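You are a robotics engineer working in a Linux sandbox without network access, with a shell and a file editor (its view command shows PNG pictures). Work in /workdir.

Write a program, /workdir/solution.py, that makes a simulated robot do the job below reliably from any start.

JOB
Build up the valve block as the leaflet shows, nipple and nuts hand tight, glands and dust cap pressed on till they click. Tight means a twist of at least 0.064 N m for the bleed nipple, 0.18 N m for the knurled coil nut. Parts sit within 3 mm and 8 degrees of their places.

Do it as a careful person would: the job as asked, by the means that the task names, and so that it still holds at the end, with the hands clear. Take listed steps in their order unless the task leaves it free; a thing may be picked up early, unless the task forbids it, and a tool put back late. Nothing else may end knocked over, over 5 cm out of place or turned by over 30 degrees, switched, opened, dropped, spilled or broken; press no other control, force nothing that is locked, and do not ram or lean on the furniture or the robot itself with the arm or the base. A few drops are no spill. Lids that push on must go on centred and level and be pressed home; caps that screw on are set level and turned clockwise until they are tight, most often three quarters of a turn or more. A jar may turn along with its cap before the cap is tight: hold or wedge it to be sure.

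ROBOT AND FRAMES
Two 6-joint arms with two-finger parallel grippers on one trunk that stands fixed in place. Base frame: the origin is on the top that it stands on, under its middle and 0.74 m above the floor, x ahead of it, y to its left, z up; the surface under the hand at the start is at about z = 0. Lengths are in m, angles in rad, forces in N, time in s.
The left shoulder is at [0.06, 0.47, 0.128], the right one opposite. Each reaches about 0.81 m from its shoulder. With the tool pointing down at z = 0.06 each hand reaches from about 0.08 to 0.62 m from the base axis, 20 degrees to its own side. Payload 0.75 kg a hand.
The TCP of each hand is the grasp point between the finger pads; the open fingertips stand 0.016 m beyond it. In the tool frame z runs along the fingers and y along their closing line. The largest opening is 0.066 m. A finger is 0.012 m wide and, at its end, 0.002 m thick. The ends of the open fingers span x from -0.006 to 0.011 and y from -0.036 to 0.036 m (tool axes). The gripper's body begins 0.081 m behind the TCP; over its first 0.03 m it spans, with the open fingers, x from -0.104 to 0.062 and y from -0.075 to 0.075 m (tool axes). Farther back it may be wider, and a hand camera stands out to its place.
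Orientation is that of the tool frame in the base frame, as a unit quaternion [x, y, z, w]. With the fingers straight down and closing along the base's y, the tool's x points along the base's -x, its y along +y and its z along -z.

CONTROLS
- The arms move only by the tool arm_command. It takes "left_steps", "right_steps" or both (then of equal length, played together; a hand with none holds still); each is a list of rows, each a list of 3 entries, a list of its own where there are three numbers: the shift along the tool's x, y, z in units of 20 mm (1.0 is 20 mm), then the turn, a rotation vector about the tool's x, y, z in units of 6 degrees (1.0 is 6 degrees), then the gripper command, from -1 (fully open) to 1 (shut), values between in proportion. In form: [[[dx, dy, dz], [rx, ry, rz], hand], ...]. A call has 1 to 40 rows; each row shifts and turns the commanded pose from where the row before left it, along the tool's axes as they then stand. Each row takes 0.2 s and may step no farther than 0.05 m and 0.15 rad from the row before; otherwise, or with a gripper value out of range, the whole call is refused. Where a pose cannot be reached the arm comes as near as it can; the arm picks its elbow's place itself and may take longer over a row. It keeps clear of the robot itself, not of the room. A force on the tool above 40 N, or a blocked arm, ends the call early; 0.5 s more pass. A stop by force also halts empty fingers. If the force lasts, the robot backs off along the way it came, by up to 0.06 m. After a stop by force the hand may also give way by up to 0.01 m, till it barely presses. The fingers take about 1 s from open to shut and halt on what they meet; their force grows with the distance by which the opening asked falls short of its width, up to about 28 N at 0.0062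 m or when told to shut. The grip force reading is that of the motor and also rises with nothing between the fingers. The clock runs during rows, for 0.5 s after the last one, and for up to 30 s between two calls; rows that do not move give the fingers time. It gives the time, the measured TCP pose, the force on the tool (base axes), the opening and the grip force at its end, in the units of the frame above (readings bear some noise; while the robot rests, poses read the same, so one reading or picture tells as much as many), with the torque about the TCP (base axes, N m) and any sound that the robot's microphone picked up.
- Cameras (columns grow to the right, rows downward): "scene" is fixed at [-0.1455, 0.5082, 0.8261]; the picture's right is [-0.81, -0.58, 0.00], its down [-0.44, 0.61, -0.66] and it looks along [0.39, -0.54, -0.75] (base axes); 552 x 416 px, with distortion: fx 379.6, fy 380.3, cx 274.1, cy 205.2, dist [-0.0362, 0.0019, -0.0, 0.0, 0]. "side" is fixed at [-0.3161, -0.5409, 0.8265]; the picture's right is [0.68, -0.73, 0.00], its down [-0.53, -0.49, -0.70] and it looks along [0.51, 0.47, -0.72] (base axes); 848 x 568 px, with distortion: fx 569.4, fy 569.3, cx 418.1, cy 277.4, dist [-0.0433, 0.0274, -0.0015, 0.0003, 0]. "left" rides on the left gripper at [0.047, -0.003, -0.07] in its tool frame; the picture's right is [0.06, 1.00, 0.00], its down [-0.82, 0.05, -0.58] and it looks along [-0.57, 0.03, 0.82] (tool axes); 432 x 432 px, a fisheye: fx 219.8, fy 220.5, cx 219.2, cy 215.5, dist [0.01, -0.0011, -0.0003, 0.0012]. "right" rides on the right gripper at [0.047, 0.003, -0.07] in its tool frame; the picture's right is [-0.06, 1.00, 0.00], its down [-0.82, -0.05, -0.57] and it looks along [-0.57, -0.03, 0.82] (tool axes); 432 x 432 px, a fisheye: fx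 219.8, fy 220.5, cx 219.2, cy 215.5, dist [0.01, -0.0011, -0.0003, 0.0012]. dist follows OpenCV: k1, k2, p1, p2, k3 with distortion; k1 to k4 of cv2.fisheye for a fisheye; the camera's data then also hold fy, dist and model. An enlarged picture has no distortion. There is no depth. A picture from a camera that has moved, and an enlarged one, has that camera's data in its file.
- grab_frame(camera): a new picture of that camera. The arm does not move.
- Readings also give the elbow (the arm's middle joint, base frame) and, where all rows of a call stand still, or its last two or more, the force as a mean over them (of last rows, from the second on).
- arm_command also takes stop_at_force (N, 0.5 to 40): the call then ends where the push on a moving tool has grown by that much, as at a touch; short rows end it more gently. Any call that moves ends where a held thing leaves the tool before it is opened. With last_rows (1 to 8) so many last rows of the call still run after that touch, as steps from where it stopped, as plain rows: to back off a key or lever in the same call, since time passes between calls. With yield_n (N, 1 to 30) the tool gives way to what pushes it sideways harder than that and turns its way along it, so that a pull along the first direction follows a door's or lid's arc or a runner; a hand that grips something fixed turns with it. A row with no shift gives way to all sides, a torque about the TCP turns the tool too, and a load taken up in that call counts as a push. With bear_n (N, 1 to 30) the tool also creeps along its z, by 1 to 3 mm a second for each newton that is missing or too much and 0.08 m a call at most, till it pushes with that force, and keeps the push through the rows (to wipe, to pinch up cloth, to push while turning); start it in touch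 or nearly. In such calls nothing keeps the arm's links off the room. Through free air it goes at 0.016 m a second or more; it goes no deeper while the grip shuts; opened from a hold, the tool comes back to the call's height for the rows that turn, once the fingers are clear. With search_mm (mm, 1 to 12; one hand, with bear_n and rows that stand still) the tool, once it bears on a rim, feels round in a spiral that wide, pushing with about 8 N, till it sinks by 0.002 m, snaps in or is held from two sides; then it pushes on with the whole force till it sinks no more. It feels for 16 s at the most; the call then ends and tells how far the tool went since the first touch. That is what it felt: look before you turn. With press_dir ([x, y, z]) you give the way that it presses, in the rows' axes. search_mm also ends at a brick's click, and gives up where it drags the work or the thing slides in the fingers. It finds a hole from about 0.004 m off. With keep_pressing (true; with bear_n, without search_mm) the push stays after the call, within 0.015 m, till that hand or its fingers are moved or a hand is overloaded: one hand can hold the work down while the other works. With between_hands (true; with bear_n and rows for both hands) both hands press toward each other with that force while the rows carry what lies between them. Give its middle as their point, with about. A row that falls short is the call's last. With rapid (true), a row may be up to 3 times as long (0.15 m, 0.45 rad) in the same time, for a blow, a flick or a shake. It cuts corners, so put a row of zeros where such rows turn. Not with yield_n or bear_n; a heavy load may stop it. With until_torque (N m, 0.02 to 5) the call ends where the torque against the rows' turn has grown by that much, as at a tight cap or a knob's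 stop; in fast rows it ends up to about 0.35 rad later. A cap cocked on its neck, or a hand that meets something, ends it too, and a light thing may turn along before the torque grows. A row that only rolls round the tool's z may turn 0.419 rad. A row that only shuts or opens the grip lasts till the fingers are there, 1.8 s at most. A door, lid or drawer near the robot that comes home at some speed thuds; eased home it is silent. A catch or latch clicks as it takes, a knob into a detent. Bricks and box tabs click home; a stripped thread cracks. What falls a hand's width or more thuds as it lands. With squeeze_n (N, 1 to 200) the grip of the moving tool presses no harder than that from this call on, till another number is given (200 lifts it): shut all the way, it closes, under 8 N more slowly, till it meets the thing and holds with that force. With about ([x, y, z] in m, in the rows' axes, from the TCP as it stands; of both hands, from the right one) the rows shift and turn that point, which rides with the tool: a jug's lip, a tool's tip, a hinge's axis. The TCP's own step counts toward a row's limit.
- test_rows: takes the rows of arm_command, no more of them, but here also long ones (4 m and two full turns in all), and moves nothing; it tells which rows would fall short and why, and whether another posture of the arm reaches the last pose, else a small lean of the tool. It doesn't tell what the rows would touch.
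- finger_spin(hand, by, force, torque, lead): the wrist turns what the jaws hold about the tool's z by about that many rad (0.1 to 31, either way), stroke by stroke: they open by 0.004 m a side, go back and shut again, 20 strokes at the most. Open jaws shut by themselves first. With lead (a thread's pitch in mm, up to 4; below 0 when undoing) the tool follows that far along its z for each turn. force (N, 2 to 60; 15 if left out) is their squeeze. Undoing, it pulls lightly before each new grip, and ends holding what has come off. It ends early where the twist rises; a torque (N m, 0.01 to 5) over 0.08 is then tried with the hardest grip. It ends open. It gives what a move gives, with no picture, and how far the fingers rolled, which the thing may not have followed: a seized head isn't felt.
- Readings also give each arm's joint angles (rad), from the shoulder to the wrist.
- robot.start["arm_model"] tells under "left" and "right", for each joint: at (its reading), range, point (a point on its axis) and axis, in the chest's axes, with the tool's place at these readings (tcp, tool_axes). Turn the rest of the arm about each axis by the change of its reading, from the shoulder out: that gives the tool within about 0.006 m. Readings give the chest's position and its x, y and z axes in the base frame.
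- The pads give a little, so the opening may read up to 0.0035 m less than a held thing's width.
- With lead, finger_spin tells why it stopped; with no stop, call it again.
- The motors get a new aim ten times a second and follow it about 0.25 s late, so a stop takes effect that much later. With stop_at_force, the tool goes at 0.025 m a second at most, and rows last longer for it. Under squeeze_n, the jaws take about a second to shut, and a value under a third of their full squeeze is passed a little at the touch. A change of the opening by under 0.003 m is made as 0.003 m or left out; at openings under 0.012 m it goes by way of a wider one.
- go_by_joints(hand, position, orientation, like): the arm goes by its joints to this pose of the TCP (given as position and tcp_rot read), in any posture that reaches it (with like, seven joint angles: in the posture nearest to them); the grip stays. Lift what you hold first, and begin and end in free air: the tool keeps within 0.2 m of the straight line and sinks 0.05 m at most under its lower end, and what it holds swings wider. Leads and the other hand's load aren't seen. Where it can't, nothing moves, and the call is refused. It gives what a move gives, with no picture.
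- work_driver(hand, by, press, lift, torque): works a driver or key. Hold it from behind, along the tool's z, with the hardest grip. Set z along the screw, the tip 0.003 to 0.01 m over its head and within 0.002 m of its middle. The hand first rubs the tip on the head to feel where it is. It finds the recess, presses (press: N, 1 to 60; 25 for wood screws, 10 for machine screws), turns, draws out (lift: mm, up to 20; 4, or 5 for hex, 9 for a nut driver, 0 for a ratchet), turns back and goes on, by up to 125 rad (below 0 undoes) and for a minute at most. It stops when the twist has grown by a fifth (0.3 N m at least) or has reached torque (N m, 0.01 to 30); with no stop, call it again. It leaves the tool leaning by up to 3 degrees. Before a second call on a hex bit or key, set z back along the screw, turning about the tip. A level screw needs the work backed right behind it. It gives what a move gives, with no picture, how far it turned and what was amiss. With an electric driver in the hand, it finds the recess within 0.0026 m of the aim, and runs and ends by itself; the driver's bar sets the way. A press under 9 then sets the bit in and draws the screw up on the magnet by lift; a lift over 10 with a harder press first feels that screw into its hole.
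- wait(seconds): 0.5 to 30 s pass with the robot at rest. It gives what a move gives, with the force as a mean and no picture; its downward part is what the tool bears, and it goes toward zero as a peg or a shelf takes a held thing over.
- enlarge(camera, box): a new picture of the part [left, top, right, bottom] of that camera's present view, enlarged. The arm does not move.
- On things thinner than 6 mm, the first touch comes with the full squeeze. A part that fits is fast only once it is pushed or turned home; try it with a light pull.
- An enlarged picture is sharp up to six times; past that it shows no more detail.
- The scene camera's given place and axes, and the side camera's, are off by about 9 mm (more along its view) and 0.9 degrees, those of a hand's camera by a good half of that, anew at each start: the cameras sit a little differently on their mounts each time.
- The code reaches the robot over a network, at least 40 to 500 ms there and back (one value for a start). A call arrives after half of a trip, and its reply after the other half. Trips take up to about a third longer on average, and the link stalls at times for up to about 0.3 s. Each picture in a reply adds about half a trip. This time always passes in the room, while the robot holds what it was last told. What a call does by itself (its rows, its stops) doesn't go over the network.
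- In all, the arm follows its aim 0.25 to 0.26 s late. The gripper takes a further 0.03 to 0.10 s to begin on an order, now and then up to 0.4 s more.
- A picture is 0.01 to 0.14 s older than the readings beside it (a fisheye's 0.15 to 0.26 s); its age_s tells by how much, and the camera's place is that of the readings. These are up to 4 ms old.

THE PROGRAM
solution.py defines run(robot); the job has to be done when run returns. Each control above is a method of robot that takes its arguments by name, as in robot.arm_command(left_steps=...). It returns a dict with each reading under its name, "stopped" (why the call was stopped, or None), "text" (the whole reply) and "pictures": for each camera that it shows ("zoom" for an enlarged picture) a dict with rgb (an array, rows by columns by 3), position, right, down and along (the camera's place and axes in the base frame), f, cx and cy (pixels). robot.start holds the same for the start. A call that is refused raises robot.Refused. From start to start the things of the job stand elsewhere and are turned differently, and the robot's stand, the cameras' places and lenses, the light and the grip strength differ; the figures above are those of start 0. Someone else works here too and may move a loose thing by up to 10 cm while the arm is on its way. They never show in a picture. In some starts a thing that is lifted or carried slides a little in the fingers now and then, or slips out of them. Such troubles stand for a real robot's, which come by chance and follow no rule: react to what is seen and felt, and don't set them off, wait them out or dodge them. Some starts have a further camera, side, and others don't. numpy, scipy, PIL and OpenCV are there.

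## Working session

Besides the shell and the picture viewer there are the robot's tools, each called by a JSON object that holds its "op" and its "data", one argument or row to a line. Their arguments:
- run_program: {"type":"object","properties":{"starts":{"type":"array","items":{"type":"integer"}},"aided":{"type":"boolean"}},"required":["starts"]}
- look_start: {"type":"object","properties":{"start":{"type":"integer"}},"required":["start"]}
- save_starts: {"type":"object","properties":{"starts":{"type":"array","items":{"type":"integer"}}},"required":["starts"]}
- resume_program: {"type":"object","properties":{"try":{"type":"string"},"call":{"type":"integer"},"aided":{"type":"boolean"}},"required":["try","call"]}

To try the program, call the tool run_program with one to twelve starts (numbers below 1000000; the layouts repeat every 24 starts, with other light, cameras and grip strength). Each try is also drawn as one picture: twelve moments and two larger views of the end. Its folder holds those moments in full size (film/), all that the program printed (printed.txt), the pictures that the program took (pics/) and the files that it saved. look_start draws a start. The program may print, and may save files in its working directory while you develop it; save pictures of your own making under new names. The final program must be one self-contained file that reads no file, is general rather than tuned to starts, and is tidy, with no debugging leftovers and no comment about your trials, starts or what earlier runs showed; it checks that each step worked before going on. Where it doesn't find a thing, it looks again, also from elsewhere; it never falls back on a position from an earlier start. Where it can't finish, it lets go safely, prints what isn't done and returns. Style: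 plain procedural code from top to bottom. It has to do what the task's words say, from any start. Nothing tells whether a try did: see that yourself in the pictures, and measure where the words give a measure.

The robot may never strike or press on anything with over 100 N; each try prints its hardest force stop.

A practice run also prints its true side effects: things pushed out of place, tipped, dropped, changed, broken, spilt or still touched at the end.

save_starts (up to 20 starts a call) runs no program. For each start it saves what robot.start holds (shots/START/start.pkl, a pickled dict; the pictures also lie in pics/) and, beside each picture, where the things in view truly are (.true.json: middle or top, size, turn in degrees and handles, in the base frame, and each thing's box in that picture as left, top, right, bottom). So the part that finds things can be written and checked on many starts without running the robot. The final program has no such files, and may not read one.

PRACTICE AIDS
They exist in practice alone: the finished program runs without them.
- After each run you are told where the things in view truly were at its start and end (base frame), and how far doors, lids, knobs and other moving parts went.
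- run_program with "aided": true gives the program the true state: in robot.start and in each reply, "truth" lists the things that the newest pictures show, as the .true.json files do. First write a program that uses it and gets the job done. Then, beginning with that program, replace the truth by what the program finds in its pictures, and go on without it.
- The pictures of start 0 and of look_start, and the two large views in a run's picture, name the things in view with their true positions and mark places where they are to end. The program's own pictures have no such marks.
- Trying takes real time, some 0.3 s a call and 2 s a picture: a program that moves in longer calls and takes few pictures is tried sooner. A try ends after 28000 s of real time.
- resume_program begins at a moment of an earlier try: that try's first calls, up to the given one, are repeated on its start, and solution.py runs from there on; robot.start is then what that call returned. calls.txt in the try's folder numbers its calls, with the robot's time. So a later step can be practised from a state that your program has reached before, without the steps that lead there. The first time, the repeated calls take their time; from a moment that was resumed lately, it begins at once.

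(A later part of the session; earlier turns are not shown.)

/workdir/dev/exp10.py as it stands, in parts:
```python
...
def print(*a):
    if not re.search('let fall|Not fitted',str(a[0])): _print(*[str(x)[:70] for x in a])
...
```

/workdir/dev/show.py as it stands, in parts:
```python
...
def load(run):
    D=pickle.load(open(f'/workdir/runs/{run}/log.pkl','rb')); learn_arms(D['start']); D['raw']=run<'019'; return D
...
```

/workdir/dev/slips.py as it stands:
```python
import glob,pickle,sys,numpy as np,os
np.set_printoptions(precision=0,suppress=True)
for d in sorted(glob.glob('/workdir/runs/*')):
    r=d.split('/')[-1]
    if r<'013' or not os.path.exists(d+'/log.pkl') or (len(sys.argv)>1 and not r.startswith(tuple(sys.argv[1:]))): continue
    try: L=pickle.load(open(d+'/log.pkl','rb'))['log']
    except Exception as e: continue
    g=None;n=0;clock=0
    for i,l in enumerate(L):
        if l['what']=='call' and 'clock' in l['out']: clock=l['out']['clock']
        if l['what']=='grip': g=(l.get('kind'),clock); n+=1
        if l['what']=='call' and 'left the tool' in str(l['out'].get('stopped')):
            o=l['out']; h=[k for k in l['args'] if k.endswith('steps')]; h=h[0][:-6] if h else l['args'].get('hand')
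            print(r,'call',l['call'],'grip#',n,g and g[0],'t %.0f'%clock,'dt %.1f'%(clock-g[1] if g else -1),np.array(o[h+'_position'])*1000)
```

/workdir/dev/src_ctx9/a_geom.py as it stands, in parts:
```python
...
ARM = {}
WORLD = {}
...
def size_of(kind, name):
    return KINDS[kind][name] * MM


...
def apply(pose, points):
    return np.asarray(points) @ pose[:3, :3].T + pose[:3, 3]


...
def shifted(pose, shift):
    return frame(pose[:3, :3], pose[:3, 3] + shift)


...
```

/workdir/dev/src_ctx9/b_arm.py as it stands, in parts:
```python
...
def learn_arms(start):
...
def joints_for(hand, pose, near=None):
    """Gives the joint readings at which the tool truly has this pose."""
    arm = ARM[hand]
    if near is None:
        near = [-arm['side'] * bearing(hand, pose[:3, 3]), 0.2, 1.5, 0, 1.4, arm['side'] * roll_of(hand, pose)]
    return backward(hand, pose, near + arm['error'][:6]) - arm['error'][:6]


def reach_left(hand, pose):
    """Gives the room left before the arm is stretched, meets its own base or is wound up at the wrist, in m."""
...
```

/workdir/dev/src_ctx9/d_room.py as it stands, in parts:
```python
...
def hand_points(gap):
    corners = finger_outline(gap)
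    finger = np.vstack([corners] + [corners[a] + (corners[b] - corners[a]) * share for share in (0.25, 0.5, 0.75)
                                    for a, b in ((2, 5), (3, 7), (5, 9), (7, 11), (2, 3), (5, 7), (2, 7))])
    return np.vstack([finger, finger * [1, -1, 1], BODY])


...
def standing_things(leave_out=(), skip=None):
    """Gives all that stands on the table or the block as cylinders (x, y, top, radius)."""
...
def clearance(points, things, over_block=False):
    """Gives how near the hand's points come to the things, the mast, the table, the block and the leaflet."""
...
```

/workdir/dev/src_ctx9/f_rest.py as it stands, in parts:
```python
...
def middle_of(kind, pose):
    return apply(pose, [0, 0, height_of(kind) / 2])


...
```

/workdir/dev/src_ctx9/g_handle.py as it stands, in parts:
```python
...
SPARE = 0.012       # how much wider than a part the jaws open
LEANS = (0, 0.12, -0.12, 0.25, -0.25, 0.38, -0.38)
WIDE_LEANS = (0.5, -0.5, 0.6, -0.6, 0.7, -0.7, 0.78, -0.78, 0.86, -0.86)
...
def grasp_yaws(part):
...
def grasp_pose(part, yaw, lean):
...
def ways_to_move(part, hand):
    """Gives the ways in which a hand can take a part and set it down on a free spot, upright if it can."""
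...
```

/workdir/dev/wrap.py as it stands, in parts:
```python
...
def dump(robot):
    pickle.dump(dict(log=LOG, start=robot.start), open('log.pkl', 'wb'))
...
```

{"op": "run_program", "data": {
  "starts": [122,123,125,127,128,129,144,145],
  "aided": true
}}

```text
start 122: the program ran to its end; ended at 2306 s after 1326 calls; force stops 0; side effects: none; picture: runs/023_start122/film.png
truly, at the start (base frame, m): piston middle [0.08, 0.142, 0.025], turned -64.0 degrees; piston middle [0.164, 0.308, 0.025], turned -98.0 degrees; valve plunger middle [0.306, 0.2, 0.035], turned -114.0 degrees; coil seal middle [0.294, -0.205, 0.033], turned -87.0 degrees; solenoid coil middle [0.134, -0.145, 0.02], turned -91.0 degrees; valve plunger middle [0.29, 0.163, 0.035], turned -114.0 degrees; coil seal middle [0.297, -0.261, 0.033], turned -87.0 degrees; solenoid coil middle [0.201, -0.223, 0.02], turned -118.0 degrees; valve plunger middle [0.274, 0.126, 0.035], turned -114.0 degrees; coil seal middle [0.301, -0.317, 0.033], turned -87.0 degrees; solenoid coil middle [0.111, -0.233, 0.02], turned -57.0 degrees; piston gland middle [0.15, 0.125, 0.009], turned -72.0 degrees; piston gland middle [0.064, 0.209, 0.009], turned -68.0 degrees; bleed nipple middle [0.258, 0.09, 0.037], turned -114.0 degrees; dust cap middle [-0.013, 0.219, 0.008], turned -103.0 degrees; knurled coil nut middle [0.007, -0.18, 0.011], turned -107.0 degrees
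truly, at the end (base frame, m): piston middle [0.15, 0.041, 0.043], turned 5.0 degrees; piston middle [0.15, -0.013, 0.043], turned -153.0 degrees; valve plunger middle [0.306, 0.2, 0.035], turned -114.0 degrees; coil seal middle [0.2, 0.043, 0.053], turned -119.0 degrees; solenoid coil middle [0.135, -0.146, 0.02], turned -88.0 degrees; valve plunger middle [0.29, 0.163, 0.035], turned -114.0 degrees; coil seal middle [0.2, -0.015, 0.053], turned -74.0 degrees; solenoid coil middle [0.205, 0.043, 0.075], turned -88.0 degrees; valve plunger middle [0.274, 0.126, 0.035], turned -114.0 degrees; coil seal middle [0.3, -0.317, 0.033], turned -87.0 degrees; solenoid coil middle [0.09, -0.345, 0.02], turned 55.0 degrees; piston gland middle [0.15, 0.041, 0.069], turned -57.0 degrees; piston gland middle [0.15, 0.041, 0.052], turned -60.0 degrees; bleed nipple middle [0.258, 0.09, 0.037], turned -114.0 degrees; dust cap middle [-0.013, 0.219, 0.008], turned -103.0 degrees; knurled coil nut middle [0.007, -0.18, 0.011], turned -107.0 degrees
gland: it is not where it seemed to lie
gland: it is not where it seemed to lie
gland: it is not where it seemed to lie
gland: it is not where it seemed to lie
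gland: none was found
626 the gland could not be fitted
coil: it is out of reach
coil: it is out of reach
coil: it is out of reach
coil: it is out of reach
coil: it is out of reach
1087 the coil could not be fitted
nut: it is not where it was
nut: it is not where it was

start 123: the program ran to its end; ended at 2380 s after 1111 calls; force stops 0; side effects: none; picture: runs/023_start123/film.png
truly, at the start (base frame, m): piston middle [0.197, -0.099, 0.025], turned 68.0 degrees; piston middle [0.265, -0.308, 0.025], turned 54.0 degrees; valve plunger middle [0.044, -0.271, 0.035], turned 107.0 degrees; coil seal middle [0.066, 0.217, 0.033], turned 127.0 degrees; solenoid coil middle [0.196, 0.091, 0.02], turned 63.0 degrees; valve plunger middle [0.032, -0.233, 0.035], turned 107.0 degrees; coil seal middle [0.032, 0.261, 0.033], turned 127.0 degrees; solenoid coil middle [0.272, 0.077, 0.02], turned 94.0 degrees; valve plunger middle [0.02, -0.194, 0.035], turned 107.0 degrees; solenoid coil middle [0.169, 0.251, 0.02], turned 67.0 degrees; piston gland middle [0.264, -0.209, 0.009], turned 104.0 degrees; piston gland middle [0.155, -0.248, 0.009], turned 52.0 degrees; bleed nipple middle [0.009, -0.156, 0.037], turned 107.0 degrees; dust cap middle [0.252, -0.361, 0.008], turned 129.0 degrees; knurled coil nut middle [0.137, 0.164, 0.011], turned 79.0 degrees; knurled coil nut middle [0.13, 0.093, 0.011], turned 83.0 degrees
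truly, at the end (base frame, m): piston middle [0.15, -0.037, 0.043], turned -15.0 degrees; piston middle [0.15, -0.091, 0.043], turned 47.0 degrees; valve plunger middle [0.044, -0.271, 0.035], turned 107.0 degrees; coil seal middle [0.1, -0.035, 0.053], turned -169.0 degrees; solenoid coil middle [0.095, -0.092, 0.075], turned 91.0 degrees; valve plunger middle [0.032, -0.233, 0.035], turned 107.0 degrees; solenoid coil middle [0.095, -0.035, 0.075], turned 92.0 degrees; valve plunger middle [0.02, -0.194, 0.035], turned 107.0 degrees; solenoid coil middle [0.169, 0.251, 0.02], turned 67.0 degrees; piston gland middle [0.15, -0.091, 0.052], turned 0.0 degrees; piston gland middle [0.15, -0.037, 0.052], turned 18.0 degrees; bleed nipple middle [0.009, -0.156, 0.037], turned 107.0 degrees; dust cap middle [0.252, -0.361, 0.008], turned 129.0 degrees; knurled coil nut middle [0.1, -0.093, 0.111], turned 76.0 degrees; knurled coil nut middle [0.13, 0.094, 0.011], turned 83.0 degrees; knurled coil nut middle [0.1, -0.035, 0.111], turned 2.0 degrees
piston: it has been moved
piston: the fingers missed it

start 125: the program ran to its end; ended at 1902 s after 1011 calls; force stops 0; side effects: none; picture: runs/023_start125/film.png
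truly, at the start (base frame, m): piston middle [0.238, -0.115, 0.025], turned 111.0 degrees; piston middle [0.314, -0.226, 0.025], turned 105.0 degrees; valve plunger middle [0.003, -0.244, 0.035], turned 82.0 degrees; coil seal middle [-0.059, 0.158, 0.033], turned 78.0 degrees; solenoid coil middle [0.2, 0.005, 0.02], turned 95.0 degrees; valve plunger middle [0.008, -0.204, 0.035], turned 82.0 degrees; coil seal middle [-0.047, 0.212, 0.033], turned 78.0 degrees; solenoid coil middle [0.098, 0.189, 0.02], turned 72.0 degrees; valve plunger middle [0.014, -0.165, 0.035], turned 82.0 degrees; coil seal middle [-0.035, 0.267, 0.033], turned 78.0 degrees; solenoid coil middle [0.191, 0.291, 0.02], turned 74.0 degrees; piston gland middle [0.136, -0.232, 0.009], turned 74.0 degrees; piston gland middle [0.205, -0.216, 0.009], turned 88.0 degrees; bleed nipple middle [0.019, -0.125, 0.037], turned 82.0 degrees; dust cap middle [0.121, -0.331, 0.008], turned 71.0 degrees; knurled coil nut middle [0.205, 0.179, 0.011], turned 95.0 degrees
truly, at the end (base frame, m): piston middle [0.21, -0.205, 0.023], turned 122.0 degrees; piston middle [0.15, -0.091, 0.043], turned 119.0 degrees; valve plunger middle [0.003, -0.244, 0.035], turned 82.0 degrees; coil seal middle [0.1, -0.093, 0.053], turned 138.0 degrees; solenoid coil middle [0.095, -0.094, 0.075], turned 92.0 degrees; valve plunger middle [0.008, -0.204, 0.035], turned 82.0 degrees; coil seal middle [-0.047, 0.213, 0.033], turned 78.0 degrees; solenoid coil middle [0.096, -0.035, 0.075], turned 92.0 degrees; valve plunger middle [0.014, -0.165, 0.035], turned 82.0 degrees; coil seal middle [0.1, -0.035, 0.053], turned 105.0 degrees; solenoid coil middle [0.191, 0.291, 0.02], turned 74.0 degrees; piston gland middle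 [0.15, -0.091, 0.052], turned -60.0 degrees; piston gland middle [0.2, -0.222, 0.009], turned 82.0 degrees; bleed nipple middle [0.019, -0.125, 0.037], turned 82.0 degrees; dust cap middle [0.121, -0.331, 0.008], turned 71.0 degrees; knurled coil nut middle [0.1, -0.093, 0.111], turned 12.0 degrees
piston: it is not where it seemed to lie
piston: it is not where it seemed to lie
piston: it is not where it seemed to lie
piston: it is not where it seemed to lie
piston: it is not where it seemed to lie
piston: it is not where it seemed to lie
piston: it is not where it seemed to lie
458 the piston could not be fitted

start 127: the program ran to its end; ended at 2348 s after 1361 calls; force stops 0; side effects: none; picture: runs/023_start127/film.png
truly, at the start (base frame, m): piston middle [0.308, -0.08, 0.025], turned 104.0 degrees; piston middle [0.225, -0.109, 0.025], turned 114.0 degrees; valve plunger middle [0.066, -0.267, 0.035], turned 88.0 degrees; coil seal middle [0.04, 0.123, 0.033], turned 106.0 degrees; solenoid coil middle [0.29, 0.063, 0.02], turned 112.0 degrees; valve plunger middle [0.068, -0.227, 0.035], turned 88.0 degrees; coil seal middle [0.024, 0.177, 0.033], turned 106.0 degrees; solenoid coil middle [0.214, 0.16, 0.02], turned 53.0 degrees; valve plunger middle [0.069, -0.187, 0.035], turned 88.0 degrees; coil seal middle [0.009, 0.231, 0.033], turned 106.0 degrees; solenoid coil middle [0.168, 0.361, 0.02], turned 64.0 degrees; piston gland middle [0.166, -0.178, 0.009], turned 115.0 degrees; piston gland middle [0.173, -0.251, 0.009], turned 77.0 degrees; bleed nipple middle [0.07, -0.147, 0.037], turned 88.0 degrees; dust cap middle [0.144, -0.324, 0.008], turned 55.0 degrees; knurled coil nut middle [0.361, 0.194, 0.011],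 turned 95.0 degrees
truly, at the end (base frame, m): piston middle [0.2, -0.041, 0.043], turned 118.0 degrees; piston middle [0.2, 0.013, 0.043], turned 150.0 degrees; valve plunger middle [0.066, -0.267, 0.035], turned 88.0 degrees; coil seal middle [0.04, 0.123, 0.033], turned 106.0 degrees; solenoid coil middle [0.145, -0.043, 0.075], turned 93.0 degrees; valve plunger middle [0.068, -0.227, 0.035], turned 88.0 degrees; coil seal middle [0.15, -0.043, 0.053], turned 61.0 degrees; solenoid coil middle [0.214, 0.16, 0.02], turned 53.0 degrees; valve plunger middle [0.069, -0.187, 0.035], turned 88.0 degrees; coil seal middle [0.15, 0.015, 0.053], turned 121.0 degrees; solenoid coil middle [0.155, 0.377, 0.017], turned -20.0 degrees; piston gland middle [0.166, -0.177, 0.009], turned 121.0 degrees; piston gland middle [0.178, -0.182, 0.026], turned -33.0 degrees; bleed nipple middle [0.07, -0.147, 0.037], turned 88.0 degrees; dust cap middle [0.144, -0.324, 0.008], turned 55.0 degrees; knurled coil nut middle [0.361, 0.194, 0.011], turned 95.0 degrees
piston: it has been moved
gland: it is not where it seemed to lie
gland: it is not where it seemed to lie
gland: it is not where it seemed to lie
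gland: it is not where it seemed to lie
gland: it is not where it seemed to lie
569 the gland could not be fitted
gland: none was found
gland: it is not where it seemed to lie
gland: it is not where it seemed to lie
gland: it is not where it seemed to lie
gland: it is not where it seemed to lie
gland: it is not where it seemed to lie
812 the gland could not be fitted
coil: it is out of reach
coil: it is out of reach
coil: it is out of reach
coil: it is out of reach
coil: it is out of reach
1265 the coil could not be fitted

start 128: the program ran to its end; ended at 2113 s after 1066 calls; force stops 0; side effects: none; picture: runs/023_start128/film.png
truly, at the start (base frame, m): piston middle [0.053, 0.109, 0.025], turned -123.0 degrees; piston middle [0.075, 0.224, 0.025], turned -108.0 degrees; valve plunger middle [0.326, 0.185, 0.035], turned -95.0 degrees; coil seal middle [0.283, -0.13, 0.033], turned -91.0 degrees; solenoid coil middle [0.06, -0.112, 0.02], turned -114.0 degrees; valve plunger middle [0.322, 0.145, 0.035], turned -95.0 degrees; coil seal middle [0.282, -0.186, 0.033], turned -91.0 degrees; solenoid coil middle [0.144, -0.205, 0.02], turned -106.0 degrees; valve plunger middle [0.319, 0.105, 0.035], turned -95.0 degrees; coil seal middle [0.281, -0.242, 0.033], turned -91.0 degrees; solenoid coil middle [0.118, -0.32, 0.02], turned -104.0 degrees; piston gland middle [0.124, 0.164, 0.009], turned -57.0 degrees; piston gland middle [0.206, 0.264, 0.009], turned -61.0 degrees; bleed nipple middle [0.315, 0.066, 0.037], turned -95.0 degrees; dust cap middle [0.188, 0.2, 0.008], turned -60.0 degrees; knurled coil nut middle [-0.024, -0.119, 0.011], turned -101.0 degrees
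truly, at the end (base frame, m): piston middle [0.15, -0.013, 0.043], turned -7.0 degrees; piston middle [0.15, 0.041, 0.043], turned -68.0 degrees; valve plunger middle [0.326, 0.185, 0.035], turned -95.0 degrees; coil seal middle [0.201, -0.015, 0.053], turned -91.0 degrees; solenoid coil middle [0.206, -0.015, 0.075], turned -89.0 degrees; valve plunger middle [0.322, 0.145, 0.035], turned -95.0 degrees; coil seal middle [0.2, 0.043, 0.053], turned -120.0 degrees; solenoid coil middle [0.205, 0.042, 0.075], turned -89.0 degrees; valve plunger middle [0.319, 0.105, 0.035], turned -95.0 degrees; coil seal middle [0.281, -0.242, 0.033], turned -91.0 degrees; solenoid coil middle [0.118, -0.32, 0.02], turned -104.0 degrees; piston gland middle [0.15, -0.013, 0.052], turned -6.0 degrees; piston gland middle [0.15, 0.041, 0.052], turned -118.0 degrees; bleed nipple middle [0.315, 0.066, 0.037], turned -95.0 degrees; dust cap middle [0.188, 0.2, 0.008], turned -60.0 degrees; knurled coil nut middle [-0.024, -0.119, 0.011], turned -101.0 degrees
piston: it has been moved

start 129: the program ran to its end; ended at 4401 s after 3034 calls; force stops 0; side effects: vb nut1 on the floor; picture: runs/023_start129/film.png
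truly, at the start (base frame, m): piston middle [0.014, 0.149, 0.025], turned -67.0 degrees; piston middle [0.06, 0.205, 0.025], turned -113.0 degrees; valve plunger middle [0.27, 0.194, 0.035], turned -84.0 degrees; coil seal middle [0.273, -0.25, 0.033], turned -100.0 degrees; solenoid coil middle [0.161, -0.184, 0.02], turned -91.0 degrees; valve plunger middle [0.274, 0.155, 0.035], turned -84.0 degrees; coil seal middle [0.263, -0.305, 0.033], turned -100.0 degrees; solenoid coil middle [0.107, -0.255, 0.02], turned -80.0 degrees; valve plunger middle [0.278, 0.115, 0.035], turned -84.0 degrees; coil seal middle [0.253, -0.361, 0.033], turned -100.0 degrees; solenoid coil middle [0.108, -0.334, 0.02], turned -67.0 degrees; piston gland middle [0.189, 0.137, 0.009], turned -79.0 degrees; piston gland middle [0.256, 0.265, 0.009], turned -107.0 degrees; bleed nipple middle [0.282, 0.075, 0.037], turned -84.0 degrees; dust cap middle [0.066, 0.321, 0.008], turned -112.0 degrees; knurled coil nut middle [0.169, -0.263, 0.011], turned -90.0 degrees
truly, at the end (base frame, m): piston middle [0.051, 0.064, 0.015], turned 87.0 degrees; piston middle [0.15, 0.041, 0.043], turned 55.0 degrees; valve plunger middle [0.27, 0.194, 0.035], turned -84.0 degrees; coil seal middle [0.2, 0.043, 0.053], turned -118.0 degrees; solenoid coil middle [0.205, 0.043, 0.075], turned -87.0 degrees; valve plunger middle [0.274, 0.155, 0.035], turned -84.0 degrees; coil seal middle [0.2, -0.015, 0.053], turned -72.0 degrees; solenoid coil middle [0.324, -0.251, 0.017], turned -162.0 degrees; valve plunger middle [0.278, 0.115, 0.035], turned -84.0 degrees; coil seal middle [0.253, -0.361, 0.033], turned -99.0 degrees; solenoid coil middle [0.108, -0.334, 0.02], turned -67.0 degrees; piston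 gland middle [0.189, 0.137, 0.009], turned -79.0 degrees; piston gland middle [0.15, 0.041, 0.052], turned 141.0 degrees; bleed nipple middle [0.282, 0.075, 0.037], turned -84.0 degrees; dust cap middle [0.066, 0.321, 0.008], turned -112.0 degrees; knurled coil nut middle [0.388, 0.253, -0.727], turned -104.0 degrees
piston: it is out of reach
piston: it is out of reach
piston: it is out of reach
piston: it is out of reach
piston: it is out of reach
2235 the piston could not be fitted
coil: it is out of reach
coil: it is out of reach
coil: it is out of reach
coil: it is out of reach
coil: it is out of reach
2773 the coil could not be fitted
nut: it is not where it seemed to lie
nut: it is not where it seemed to lie
nut: it is not where it seemed to lie
nut: it is not where it seemed to lie
nut: it is not where it seemed to lie
3033 the nut could not be fitted

start 144: the program ran to its end; ended at 1893 s after 1110 calls; force stops 0; side effects: vb piston1 on the floor; picture: runs/023_start144/film.png
truly, at the start (base frame, m): piston middle [0.083, 0.174, 0.025], turned -103.0 degrees; piston middle [0.069, 0.245, 0.025], turned -79.0 degrees; valve plunger middle [0.283, 0.318, 0.035], turned -111.0 degrees; coil seal middle [0.295, -0.215, 0.033], turned -83.0 degrees; solenoid coil middle [0.255, -0.061, 0.02], turned -88.0 degrees; valve plunger middle [0.269, 0.281, 0.035], turned -111.0 degrees; coil seal middle [0.302, -0.27, 0.033], turned -83.0 degrees; solenoid coil middle [0.199, -0.264, 0.02], turned -93.0 degrees; valve plunger middle [0.254, 0.243, 0.035], turned -111.0 degrees; coil seal middle [0.308, -0.326, 0.033], turned -83.0 degrees; solenoid coil middle [0.14, -0.347, 0.02], turned -58.0 degrees; piston gland middle [0.115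, 0.108, 0.009], turned -82.0 degrees; piston gland middle [0.141, 0.284, 0.009], turned -67.0 degrees; bleed nipple middle [0.24, 0.206, 0.037], turned -111.0 degrees; dust cap middle [0.076, 0.287, 0.008], turned -119.0 degrees; knurled coil nut middle [0.128, -0.256, 0.011], turned -117.0 degrees
truly, at the end (base frame, m): piston middle [0.019, -0.174, -0.725], turned -26.0 degrees; piston middle [0.15, 0.041, 0.043], turned 26.0 degrees; valve plunger middle [0.283, 0.318, 0.035], turned -111.0 degrees; coil seal middle [0.2, 0.043, 0.053], turned -115.0 degrees; solenoid coil middle [0.255, -0.061, 0.02], turned -88.0 degrees; valve plunger middle [0.269, 0.281, 0.035], turned -111.0 degrees; coil seal middle [0.2, -0.015, 0.053], turned -55.0 degrees; solenoid coil middle [0.205, 0.043, 0.075], turned -87.0 degrees; valve plunger middle [0.254, 0.243, 0.035], turned -111.0 degrees; coil seal middle [0.308, -0.326, 0.033], turned -83.0 degrees; solenoid coil middle [0.162, -0.38, 0.017], turned 145.0 degrees; piston gland middle [0.164, 0.153, 0.009], turned -106.0 degrees; piston gland middle [0.15, 0.041, 0.052], turned 0.0 degrees; bleed nipple middle [0.24, 0.206, 0.037], turned -111.0 degrees; dust cap middle [0.076, 0.287, 0.008], turned -119.0 degrees; knurled coil nut middle [0.2, 0.043, 0.111], turned -15.0 degrees
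piston: none was found
piston: it is not where it seemed to lie
piston: it is not where it seemed to lie
piston: it is not where it seemed to lie
piston: it is not where it seemed to lie
441 the piston could not be fitted
coil: it is not where it seemed to lie
coil: it is out of reach
coil: it is out of reach
coil: it is not where it seemed to lie
coil: it is out of reach
963 the coil could not be fitted

start 145: the program ran to its end; ended at 2872 s after 1376 calls; force stops 0; side effects: vb nut1 on the floor; picture: runs/023_start145/film.png
truly, at the start (base frame, m): piston middle [0.086, 0.133, 0.025], turned -62.0 degrees; piston middle [0.025, 0.112, 0.025], turned -126.0 degrees; valve plunger middle [0.265, 0.19, 0.035], turned -60.0 degrees; coil seal middle [0.212, -0.266, 0.033], turned -89.0 degrees; solenoid coil middle [0.043, -0.089, 0.02], turned -124.0 degrees; valve plunger middle [0.285, 0.155, 0.035], turned -60.0 degrees; coil seal middle [0.213, -0.322, 0.033], turned -89.0 degrees; solenoid coil middle [0.194, -0.172, 0.02], turned -126.0 degrees; valve plunger middle [0.305, 0.121, 0.035], turned -60.0 degrees; coil seal middle [0.214, -0.378, 0.033], turned -89.0 degrees; solenoid coil middle [0.124, -0.261, 0.02], turned -92.0 degrees; piston gland middle [0.174, 0.179, 0.009], turned -71.0 degrees; piston gland middle [0.076, 0.195, 0.009], turned -86.0 degrees; bleed nipple middle [0.325, 0.086, 0.037], turned -60.0 degrees; dust cap middle [0.012, 0.22, 0.008], turned -72.0 degrees; knurled coil nut middle [0.131, -0.16, 0.011], turned -96.0 degrees
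truly, at the end (base frame, m): piston middle [0.15, 0.041, 0.043], turned 11.0 degrees; piston middle [0.15, -0.013, 0.043], turned -9.0 degrees; valve plunger middle [0.265, 0.19, 0.035], turned -60.0 degrees; coil seal middle [0.2, 0.043, 0.053], turned -165.0 degrees; solenoid coil middle [0.043, -0.089, 0.02], turned -124.0 degrees; valve plunger middle [0.285, 0.155, 0.035], turned -60.0 degrees; coil seal middle [0.201, -0.015, 0.053], turned -165.0 degrees; solenoid coil middle [0.205, -0.014, 0.075], turned -88.0 degrees; valve plunger middle [0.305, 0.121, 0.035], turned -60.0 degrees; coil seal middle [0.214, -0.378, 0.033], turned -89.0 degrees; solenoid coil middle [0.205, 0.044, 0.075], turned -88.0 degrees; piston gland middle [0.15, 0.041, 0.052], turned -150.0 degrees; piston gland middle [0.15, -0.013, 0.052], turned -151.0 degrees; bleed nipple middle [0.325, 0.086, 0.037], turned -60.0 degrees; dust cap middle [0.012, 0.22, 0.008], turned -72.0 degrees; knurled coil nut middle [-0.714, 0.239, -0.727], turned -179.0 degrees
gland: it has been moved
coil: the fingers missed it
coil: stopped in row 7 (right hand): the held thing left the tool; the
nut: it is not where it seemed to lie
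nut: it is not where it seemed to lie
nut: it is not where it seemed to lie
nut: it is not where it seemed to lie
nut: it is not where it seemed to lie
1375 the nut could not be fitted
```

```bash
cd /workdir/dev; python3 slips.py 023; python3 rec.py 023_start129 piston | grep -v " cand" | cut -c1-200 | head -40;  python3 rec.py 023_start125 piston | grep -v " cand" | grep -v seen | cut -c1-200 | head -24
```

```text
023_start145 call 793 grip# 16 coil t 1681 dt 2.7 [ 309. -176.   70.]
69 FOUND [('piston', [14, 150, 0], ''), ('piston', [61, 206, 0], '')]
    truth [('piston', [14, 149, 25], 0), ('piston', [60, 205, 25], 0)]
71 plan piston left fit cost 0.2 lean 0.00 take [ 61. 203.  51.]
74 look piston [ 61. 206.   0.] [ 61. 205.   0.] 0.71
76 plan piston left fit cost 0.2 lean 0.00 take [ 61. 202.  51.]
78 there [-0.2  0. ] 0.01
81 grip 11.0
85 TROUBLE piston let fall
93 seen piston share 0.16 colour 0.00 match 0.29 z 19.8 yaw -0
96 seen piston share 0.26 colour 0.00 match 0.33 z 20.2 yaw 0
121 stray piston [ 14. 207.   0.] 0.88
121 FOUND [('piston', [13, 150, 0], ''), ('piston', [14, 207, 0], 'fell')]
    truth [('piston', [14, 149, 25], 0), ('piston', [2, 209, 15], 90)]
129 rest piston [  2. 209.  15.] tilt 90 c 0.72 e 0.55 T [([14, 149, 25], 0), ([2, 209, 15], 90)]
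131 plan piston left move cost 6.0 lean 0.70 take [-19. 212.  22.]
133 plan piston left move cost 6.0 lean 0.70 take [-19. 212.  22.]
136 there [-0.4  1.5] 0.05
139 grip 11.0
141 held 0.55 [1.3 0.4 1. ] [ 0.2 -0.1  0. ]
158 rest piston [113. 186.  25.] tilt 0 c 0.70 e 0.79 T [([113, 185, 25], 0)]
160 plan piston left fit cost 0.2 lean 0.00 take [115. 183.  51.]
163 look piston [113. 186.   0.] [113. 186.   1.] 0.60
165 plan piston left fit cost 0.2 lean 0.00 take [115. 183.  51.]
169 there [0.  0.2] 0.01
171 grip 11.0
174 held 0.78 [0.2 0.4 0.4] [ 0.2 -0.2 -0. ]
192 seen piston share 0.80 colour 0.75 match 1.08 z 18.3 yaw -0
192 --- piston
194 plan piston left fit cost 0.4 lean 0.00 take [ 11. 148.  51.]
197 look piston [ 13. 150.   0.] [ 13. 149.   1.] 0.59
199 plan piston left fit cost 0.4 lean 0.00 take [ 11. 148.  51.]
201 there [-0.4  0.2] 0.01
203 grip 11.0
207 TROUBLE piston let fall
215 seen piston share 0.18 colour 0.00 match 0.34 z 19.5 yaw 0
218 seen piston share 0.13 colour 0.00 match 0.30 z 20.6 yaw -0
243 stray piston [68. 60.  0.] 0.90
243 FOUND [('piston', [68, 60, 0], 'fell')]
    truth [('piston', [51, 64, 15], 90), ('piston', [150, 41, 43], 0)]
251 rest piston [52. 65. 15.] tilt 90 c 0.67 e 0.59 T [([51, 64, 15], 90)]
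69 FOUND [('piston', [244, -114, 0], ''), ('piston', [321, -225, 0], '')]
    truth [('piston', [238, -115, 25], 0), ('piston', [314, -226, 25], 0)]
72 plan piston right fit cost 0.7 lean 0.00 take [ 246. -112.   51.]
75 look piston [ 244. -114.    0.] [ 245. -115.   -0.] 0.62
77 plan piston right fit cost 0.2 lean 0.00 take [ 247. -114.   51.]
81 there [1.  0.2] 0.04
83 grip 11.1
87 TROUBLE piston let fall
123 stray piston [ 227. -198.    0.] 0.85
123 FOUND [('piston', [322, -225, 0], ''), ('piston', [227, -198, 0], 'fell')]
    truth [('piston', [210, -205, 23], 66), ('piston', [314, -226, 25], 0)]
131 rest piston [ 225. -191.   25.] tilt 0 c 0.48 e 0.15 T [([210, -205, 23], 66)]
131 TROUBLE piston it is not where it seemed to lie
165 stray piston [ 323. -228.    0.] 0.86
165 stray piston [ 62. -75.   0.] 0.44
165 FOUND [('piston', [323, -228, 0], 'fell'), ('piston', [62, -75, 0], 'fell')]
    truth [('piston', [210, -205, 23], 66), ('piston', [314, -226, 25], 0)]
173 rest piston [ 322. -226.   25.] tilt 0 c 0.69 e 0.46 T [([314, -226, 25], 0)]
175 plan piston right fit cost 0.2 lean 0.00 take [ 325. -226.   51.]
178 look piston [ 322. -226.    0.] [ 322. -226.    0.] 0.71
180 plan piston right fit cost 0.2 lean 0.00 take [ 325. -226.   51.]
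184 there [ 0.8 -0.4] 0.04
186 grip 11.1
189 held 0.59 [-0.4  0.2 -2.3] [-0.3 -0.8  0. ]
```

```bash
cd /workdir; cat > t74.py <<'E'
import sys,time; sys.path.insert(0,'/workdir/dev')
from show import *
import show
CASES=[]
for run in ['023_start122','023_start127','023_start129','023_start144']:
    D=load(run); seen=set()
    for l in D['log']:
        if l['what']=='trouble' and 'out of reach' in l['why'] and l['kind'] not in seen:
            seen.add(l['kind']); st=[s for s in D['log'] if s['what']=='state' and s['call']>=l['call']][0]
            nt=[c for c in D['log'] if c['what']=='call' and c['name']=='test_rows' and l['call']-70<c['call']<=l['call']]
            CASES.append((run,l['kind'],l['call'],st['state'],D['start']))
            print(run,l['kind'],l['call'],len(nt),nt[-1]['out']['text'][:400] if nt else '')
pickle.dump(CASES,open('reach.pkl','wb'))
E
python3 t74.py; cat > t75.py <<'E'
import sys,time; sys.path.insert(0,'/workdir/dev')
from show import *
for run,kind,call,state,start in pickle.load(open('reach.pkl','rb')):
    learn_arms(start); A,W=pickle.loads(state); WORLD.clear(); WORLD.update(W)
    for h in A: ARM[h].update(A[h])
    part=[p for p in WORLD['parts'] if p['kind']==kind and p.get('fell')][0]; m=middle_of(kind,part['pose']); hand='left' if m[1]>0 else 'right'
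    print(run,kind,m*1000,'axis',part['pose'][:3,2].round(2),'x',part['pose'][:3,1].round(2),'from shoulder %.0f'%(np.linalg.norm(m[:2]-ARM[hand]['shoulder'][:2])*1000))
    pts,things=hand_points(size_of(kind,'width')+SPARE),standing_things([None],part)
    R=[]
    for lean in LEANS+WIDE_LEANS:
        for yaw in grasp_yaws(part):
            t=grasp_pose(part,yaw,lean); R.append((min(reach_left(hand,t),reach_left(hand,shifted(t,[0,0,.04])))*1000,clearance(apply(t,pts),things)*1000,lean,np.degrees(yaw),joints_for(hand,t)))
    for r in sorted(R,key=lambda r:-min(r[0],r[1]))[:3]: print('   reach %.0f clear %.0f lean %.2f yaw %.0f'%r[:4],r[4].round(2).tolist())
    t=time.time(); w=ways_to_move(part,hand); print('   moves',len(w),min([x['cost'] for x in w]+[99]),'%.0fs'%(time.time()-t))
print(ARM['left']['limits'].round(2).tolist())
E
python3 t75.py
```

```text
023_start122 coil 879 5 right hand would fall short: row 8 (row 8: the arm would meet the robot's body; short by 0.069 m and 0.0 rad; no clear posture reaches the last pose from here)
023_start127 coil 1039 9 left hand would fall short: row 7 (row 7: the arm would meet the robot's body; short by 0.068 m and 0.0 rad; no clear posture reaches the last pose from here)
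023_start129 piston 609 0 
023_start129 coil 2571 4 every row is in reach
023_start144 coil 803 0 
023_start122 coil [  87.6 -341.    20. ] axis [-0. -0.  1.] x [ 0.9 -0.4  0. ] from shoulder 132
   reach 51 clear 9 lean 0.86 yaw -242 [1.73, 0.18, 2.38, -0.21, 1.44, -0.23]
   reach 43 clear 9 lean 0.78 yaw -242 [1.72, 0.11, 2.41, -0.21, 1.4, -0.24]
   reach 35 clear 9 lean 0.70 yaw -242 [1.71, 0.04, 2.45, -0.2, 1.35, -0.26]
   moves 125 6.150218508955871 0s
023_start127 coil [162.6 377.4  19.1] axis [ 0.3  0.9 -0. ] x [-0.9  0.3 -0.3] from shoulder 138
   reach 9 clear 9 lean -0.86 yaw 70 [1.38, 0.13, 2.47, -0.38, 1.36, 2.85]
   reach 10 clear 7 lean 0.78 yaw 250 [1.36, 0.09, 2.49, -0.36, 1.31, -0.31]
   reach 3 clear 7 lean 0.70 yaw 250 [1.34, 0.02, 2.52, -0.35, 1.26, -0.35]
   moves 593 14.657491563474403 1s
023_start129 piston [51.6 64.6 14.8] axis [-1.  0. -0.] x [-0. -1. -0.] from shoulder 405
   reach 147 clear 6 lean 0.38 yaw 358 [1.41, 0.38, 1.81, 0.47, 1.07, 1.12]
   reach 110 clear 4 lean -0.38 yaw 178 [1.42, 0.37, 1.81, 0.47, 1.07, -2.01]
   reach 116 clear 3 lean -0.25 yaw 178 [1.48, 0.35, 1.82, 0.33, 1.02, -1.87]
   moves 894 16.154911887241983 1s
023_start129 coil [ 331.3 -247.9   19.1] axis [ 0.3 -0.9  0. ] x [-0.9 -0.3 -0.2] from shoulder 351
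   reach 177 clear -10 lean 0.38 yaw 108 [0.9, 0.32, 1.89, -0.34, 1.18, -0.87]
   reach 173 clear -10 lean 0.25 yaw 108 [0.84, 0.26, 1.94, -0.25, 1.09, -0.97]
   reach 167 clear -10 lean 0.12 yaw 108 [0.77, 0.22, 1.99, -0.13, 1.01, -1.09]
   moves 0 99 0s
023_start144 coil [ 491.  -248.9   19. ] axis [0.  1.  0.2] x [-0.5 -0.2  0.9] from shoulder 485
   reach 145 clear -47 lean -0.86 yaw 88 [0.13, 0.52, 1.77, 1.11, 1.0, -2.11]
   reach 112 clear -47 lean 0.86 yaw 268 [0.12, 0.53, 1.78, 1.12, 1.01, 1.02]
   reach 148 clear -47 lean -0.78 yaw 88 [0.15, 0.5, 1.76, 1.02, 0.97, -2.01]
   moves 0 99 0s
[[-3.05, 3.05], [-1.82, 1.22], [0.03, 3.11], [-3.05, 3.05], [-1.83, 2.2], [-3.05, 3.05]]
```

```bash
cd /workdir/dev; python3 rec.py 023_start129 piston | grep -v " cand" | cut -c1-200 | sed -n '40,75p';  python3 rec.py 023_start144 coil | grep -v " cand" | grep -v seen | cut -c1-200 | awk '/plan coil/{f=1} f' | tail -n +12| head -24
```

```text
251 rest piston [52. 65. 15.] tilt 90 c 0.67 e 0.59 T [([51, 64, 15], 90)]
609 TROUBLE piston it is out of reach
615 seen piston share 0.18 colour 0.00 match 0.29 z 19.7 yaw 0
618 seen piston share 0.20 colour 0.00 match 0.32 z 19.6 yaw -0
643 stray piston [71. 57.  0.] 0.90
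643 FOUND [('piston', [71, 57, 0], 'fell')]
    truth [('piston', [51, 64, 15], 90), ('piston', [150, 41, 43], 0)]
650 rest piston [52. 65. 15.] tilt 90 c 0.68 e 0.59 T [([51, 64, 15], 90)]
1008 TROUBLE piston it is out of reach
1014 seen piston share 0.16 colour 0.00 match 0.30 z 19.5 yaw 0
1017 seen piston share 0.14 colour 0.00 match 0.31 z 19.5 yaw -0
1042 stray piston [68. 63.  0.] 0.90
1042 FOUND [('piston', [68, 63, 0], 'fell')]
    truth [('piston', [51, 64, 15], 90), ('piston', [150, 41, 43], 0)]
1049 rest piston [52. 64. 15.] tilt 90 c 0.69 e 0.58 T [([51, 64, 15], 90)]
1413 TROUBLE piston it is out of reach
1419 seen piston share 0.18 colour 0.00 match 0.29 z 20.1 yaw 0
1422 seen piston share 0.27 colour 0.00 match 0.32 z 20.5 yaw -0
1447 stray piston [65. 60.  0.] 0.88
1447 FOUND [('piston', [65, 60, 0], 'fell')]
    truth [('piston', [51, 64, 15], 90), ('piston', [150, 41, 43], 0)]
1454 rest piston [51. 64. 15.] tilt 90 c 0.70 e 0.55 T [([51, 64, 15], 90)]
1814 TROUBLE piston it is out of reach
1820 seen piston share 0.17 colour 0.00 match 0.29 z 20.5 yaw 0
1823 seen piston share 0.18 colour 0.00 match 0.32 z 19.4 yaw -0
1848 stray piston [68. 60.  0.] 0.90
1848 FOUND [('piston', [68, 60, 0], 'fell')]
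    truth [('piston', [51, 64, 15], 90), ('piston', [150, 41, 43], 0)]
1855 rest piston [52. 65. 15.] tilt 90 c 0.68 e 0.59 T [([51, 64, 15], 90)]
2201 TROUBLE piston it is out of reach
2207 seen piston share 0.17 colour 0.00 match 0.30 z 19.4 yaw -0
2210 seen piston share 0.24 colour 0.00 match 0.31 z 20.3 yaw 0
2235 stray piston [65. 63.  0.] 0.90
2235 FOUND [('piston', [65, 63, 0], 'fell')]
    truth [('piston', [51, 64, 15], 90), ('piston', [150, 41, 43], 0)]
2235 --- failed
672 plan coil right fit cost 0.4 lean 0.00 take [ 200. -275.   38.]
674 there [0.3 0.6] 0.02
676 grip 37.0
679 held 0.70 [0.7 0.1 0.6] [ 0.   0.3 -1.2]
699 --- coil
701 plan coil right fit cost 1.4 lean 0.12 take [ 140. -350.   38.]
704 look coil [ 138. -354.    0.] [ 136. -352.    1.] 0.79
706 plan coil right fit cost 1.3 lean 0.12 take [ 138. -347.   38.]
710 there [0.5 0.8] 0.03
712 grip 37.0
716 TROUBLE coil let fall
752 stray coil [ 134. -360.    0.] 0.73
752 FOUND [('coil', [253, -65, 0], ''), ('coil', [134, -360, 0], 'fell')]
    truth [('coil', [255, -61, 20], 0), ('coil', [205, 43, 75], 0), ('coil', [130, -354, 30], 49)]
761 rest coil [ 133. -356.   20.] tilt 82 c 0.55 e 0.10 T [([130, -354, 30], 50)]
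761 TROUBLE coil it is not where it seemed to lie
795 stray coil [ 467. -240.    0.] 0.32
795 FOUND [('coil', [253, -66, 0], ''), ('coil', [467, -240, 0], 'fell')]
    truth [('coil', [255, -61, 20], 0), ('coil', [205, 43, 75], 0), ('coil', [130, -354, 30], 50)]
803 rest coil [ 491. -249.   19.] tilt 77 c 0.25 e 0.34 T []
803 TROUBLE coil it is out of reach
837 stray coil [ 419. -177.    0.] 0.47
837 FOUND [('coil', [254, -64, 0], ''), ('coil', [419, -177, 0], 'fell')]
    truth [('coil', [255, -61, 20], 0), ('coil', [205, 43, 75], 0), ('coil', [130, -354, 30], 50)]
```

```bash
cd /workdir/dev; python3 - <<'E'
from show import *
import collections
D=load('023_start129'); C=collections.Counter()
for l in D['log']:
    if l['what']=='call' and 251<l['call']<609:
        C[l['name']+(re.sub(r'[\d.]+','#',l['out']['text'])[:200] if l['name']=='test_rows' else '')]+=1
for k,v in C.most_common(): print(v,k)
n=0
for l in D['log']:
    if l['what']=='call' and 251<l['call']<609 and l['name']=='test_rows' and n<8: n+=1; print(l['args'],l['out']['text'][:200])
print([ (l['call'],l['name']) for l in D['log'] if l['what']=='call' and 251<l['call']<275])
E
```

```text
350 arm_command
4 test_rowsleft hand would fall short: row # (row #: the arm would meet the robot's body; short by # m and # rad; no clear posture reaches the last pose from here)
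2 test_rowsleft hand would fall short: row # (row #: the arm would meet the robot's body; short by # m and # rad; no clear posture reaches the last pose from here; it does with the tool turned by [-#, -#, #] rad
1 test_rowsleft hand would fall short: row # (row #: the arm would meet the robot's body; short by # m and # rad; no clear posture reaches the last pose from here; it does with the tool turned by [-#, #, #] rad 
{'left_steps': 5} left hand would fall short: row 5 (row 5: the arm would meet the robot's body; short by 0.034 m and 0.0 rad; no clear posture reaches the last pose from here)
{'left_steps': 8} left hand would fall short: row 8 (row 8: the arm would meet the robot's body; short by 0.035 m and 0.0 rad; no clear posture reaches the last pose from here)
{'left_steps': 7} left hand would fall short: row 7 (row 7: the arm would meet the robot's body; short by 0.034 m and 0.0 rad; no clear posture reaches the last pose from here)
{'left_steps': 6} left hand would fall short: row 6 (row 6: the arm would meet the robot's body; short by 0.034 m and 0.0 rad; no clear posture reaches the last pose from here)
{'left_steps': 6} left hand would fall short: row 6 (row 6: the arm would meet the robot's body; short by 0.034 m and 0.0 rad; no clear posture reaches the last pose from here; it does with the tool turned by [-0.419, 
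{'left_steps': 6} left hand would fall short: row 6 (row 6: the arm would meet the robot's body; short by 0.034 m and 0.0 rad; no clear posture reaches the last pose from here; it does with the tool turned by [-0.279, 
{'left_steps': 6} left hand would fall short: row 6 (row 6: the arm would meet the robot's body; short by 0.034 m and 0.0 rad; no clear posture reaches the last pose from here; it does with the tool turned by [-0.262, 
[(252, 'test_rows'), (253, 'arm_command'), (254, 'arm_command'), (255, 'arm_command'), (256, 'arm_command'), (257, 'test_rows'), (258, 'arm_command'), (259, 'arm_command'), (260, 'arm_command'), (261, 'arm_command'), (262, 'arm_command'), (263, 'arm_command'), (264, 'arm_command'), (265, 'arm_command'), (266, 'arm_command'), (267, 'arm_command'), (268, 'arm_command'), (269, 'arm_command'), (270, 'arm_command'), (271, 'arm_command'), (272, 'arm_command'), (273, 'arm_command'), (274, 'arm_command')]
```

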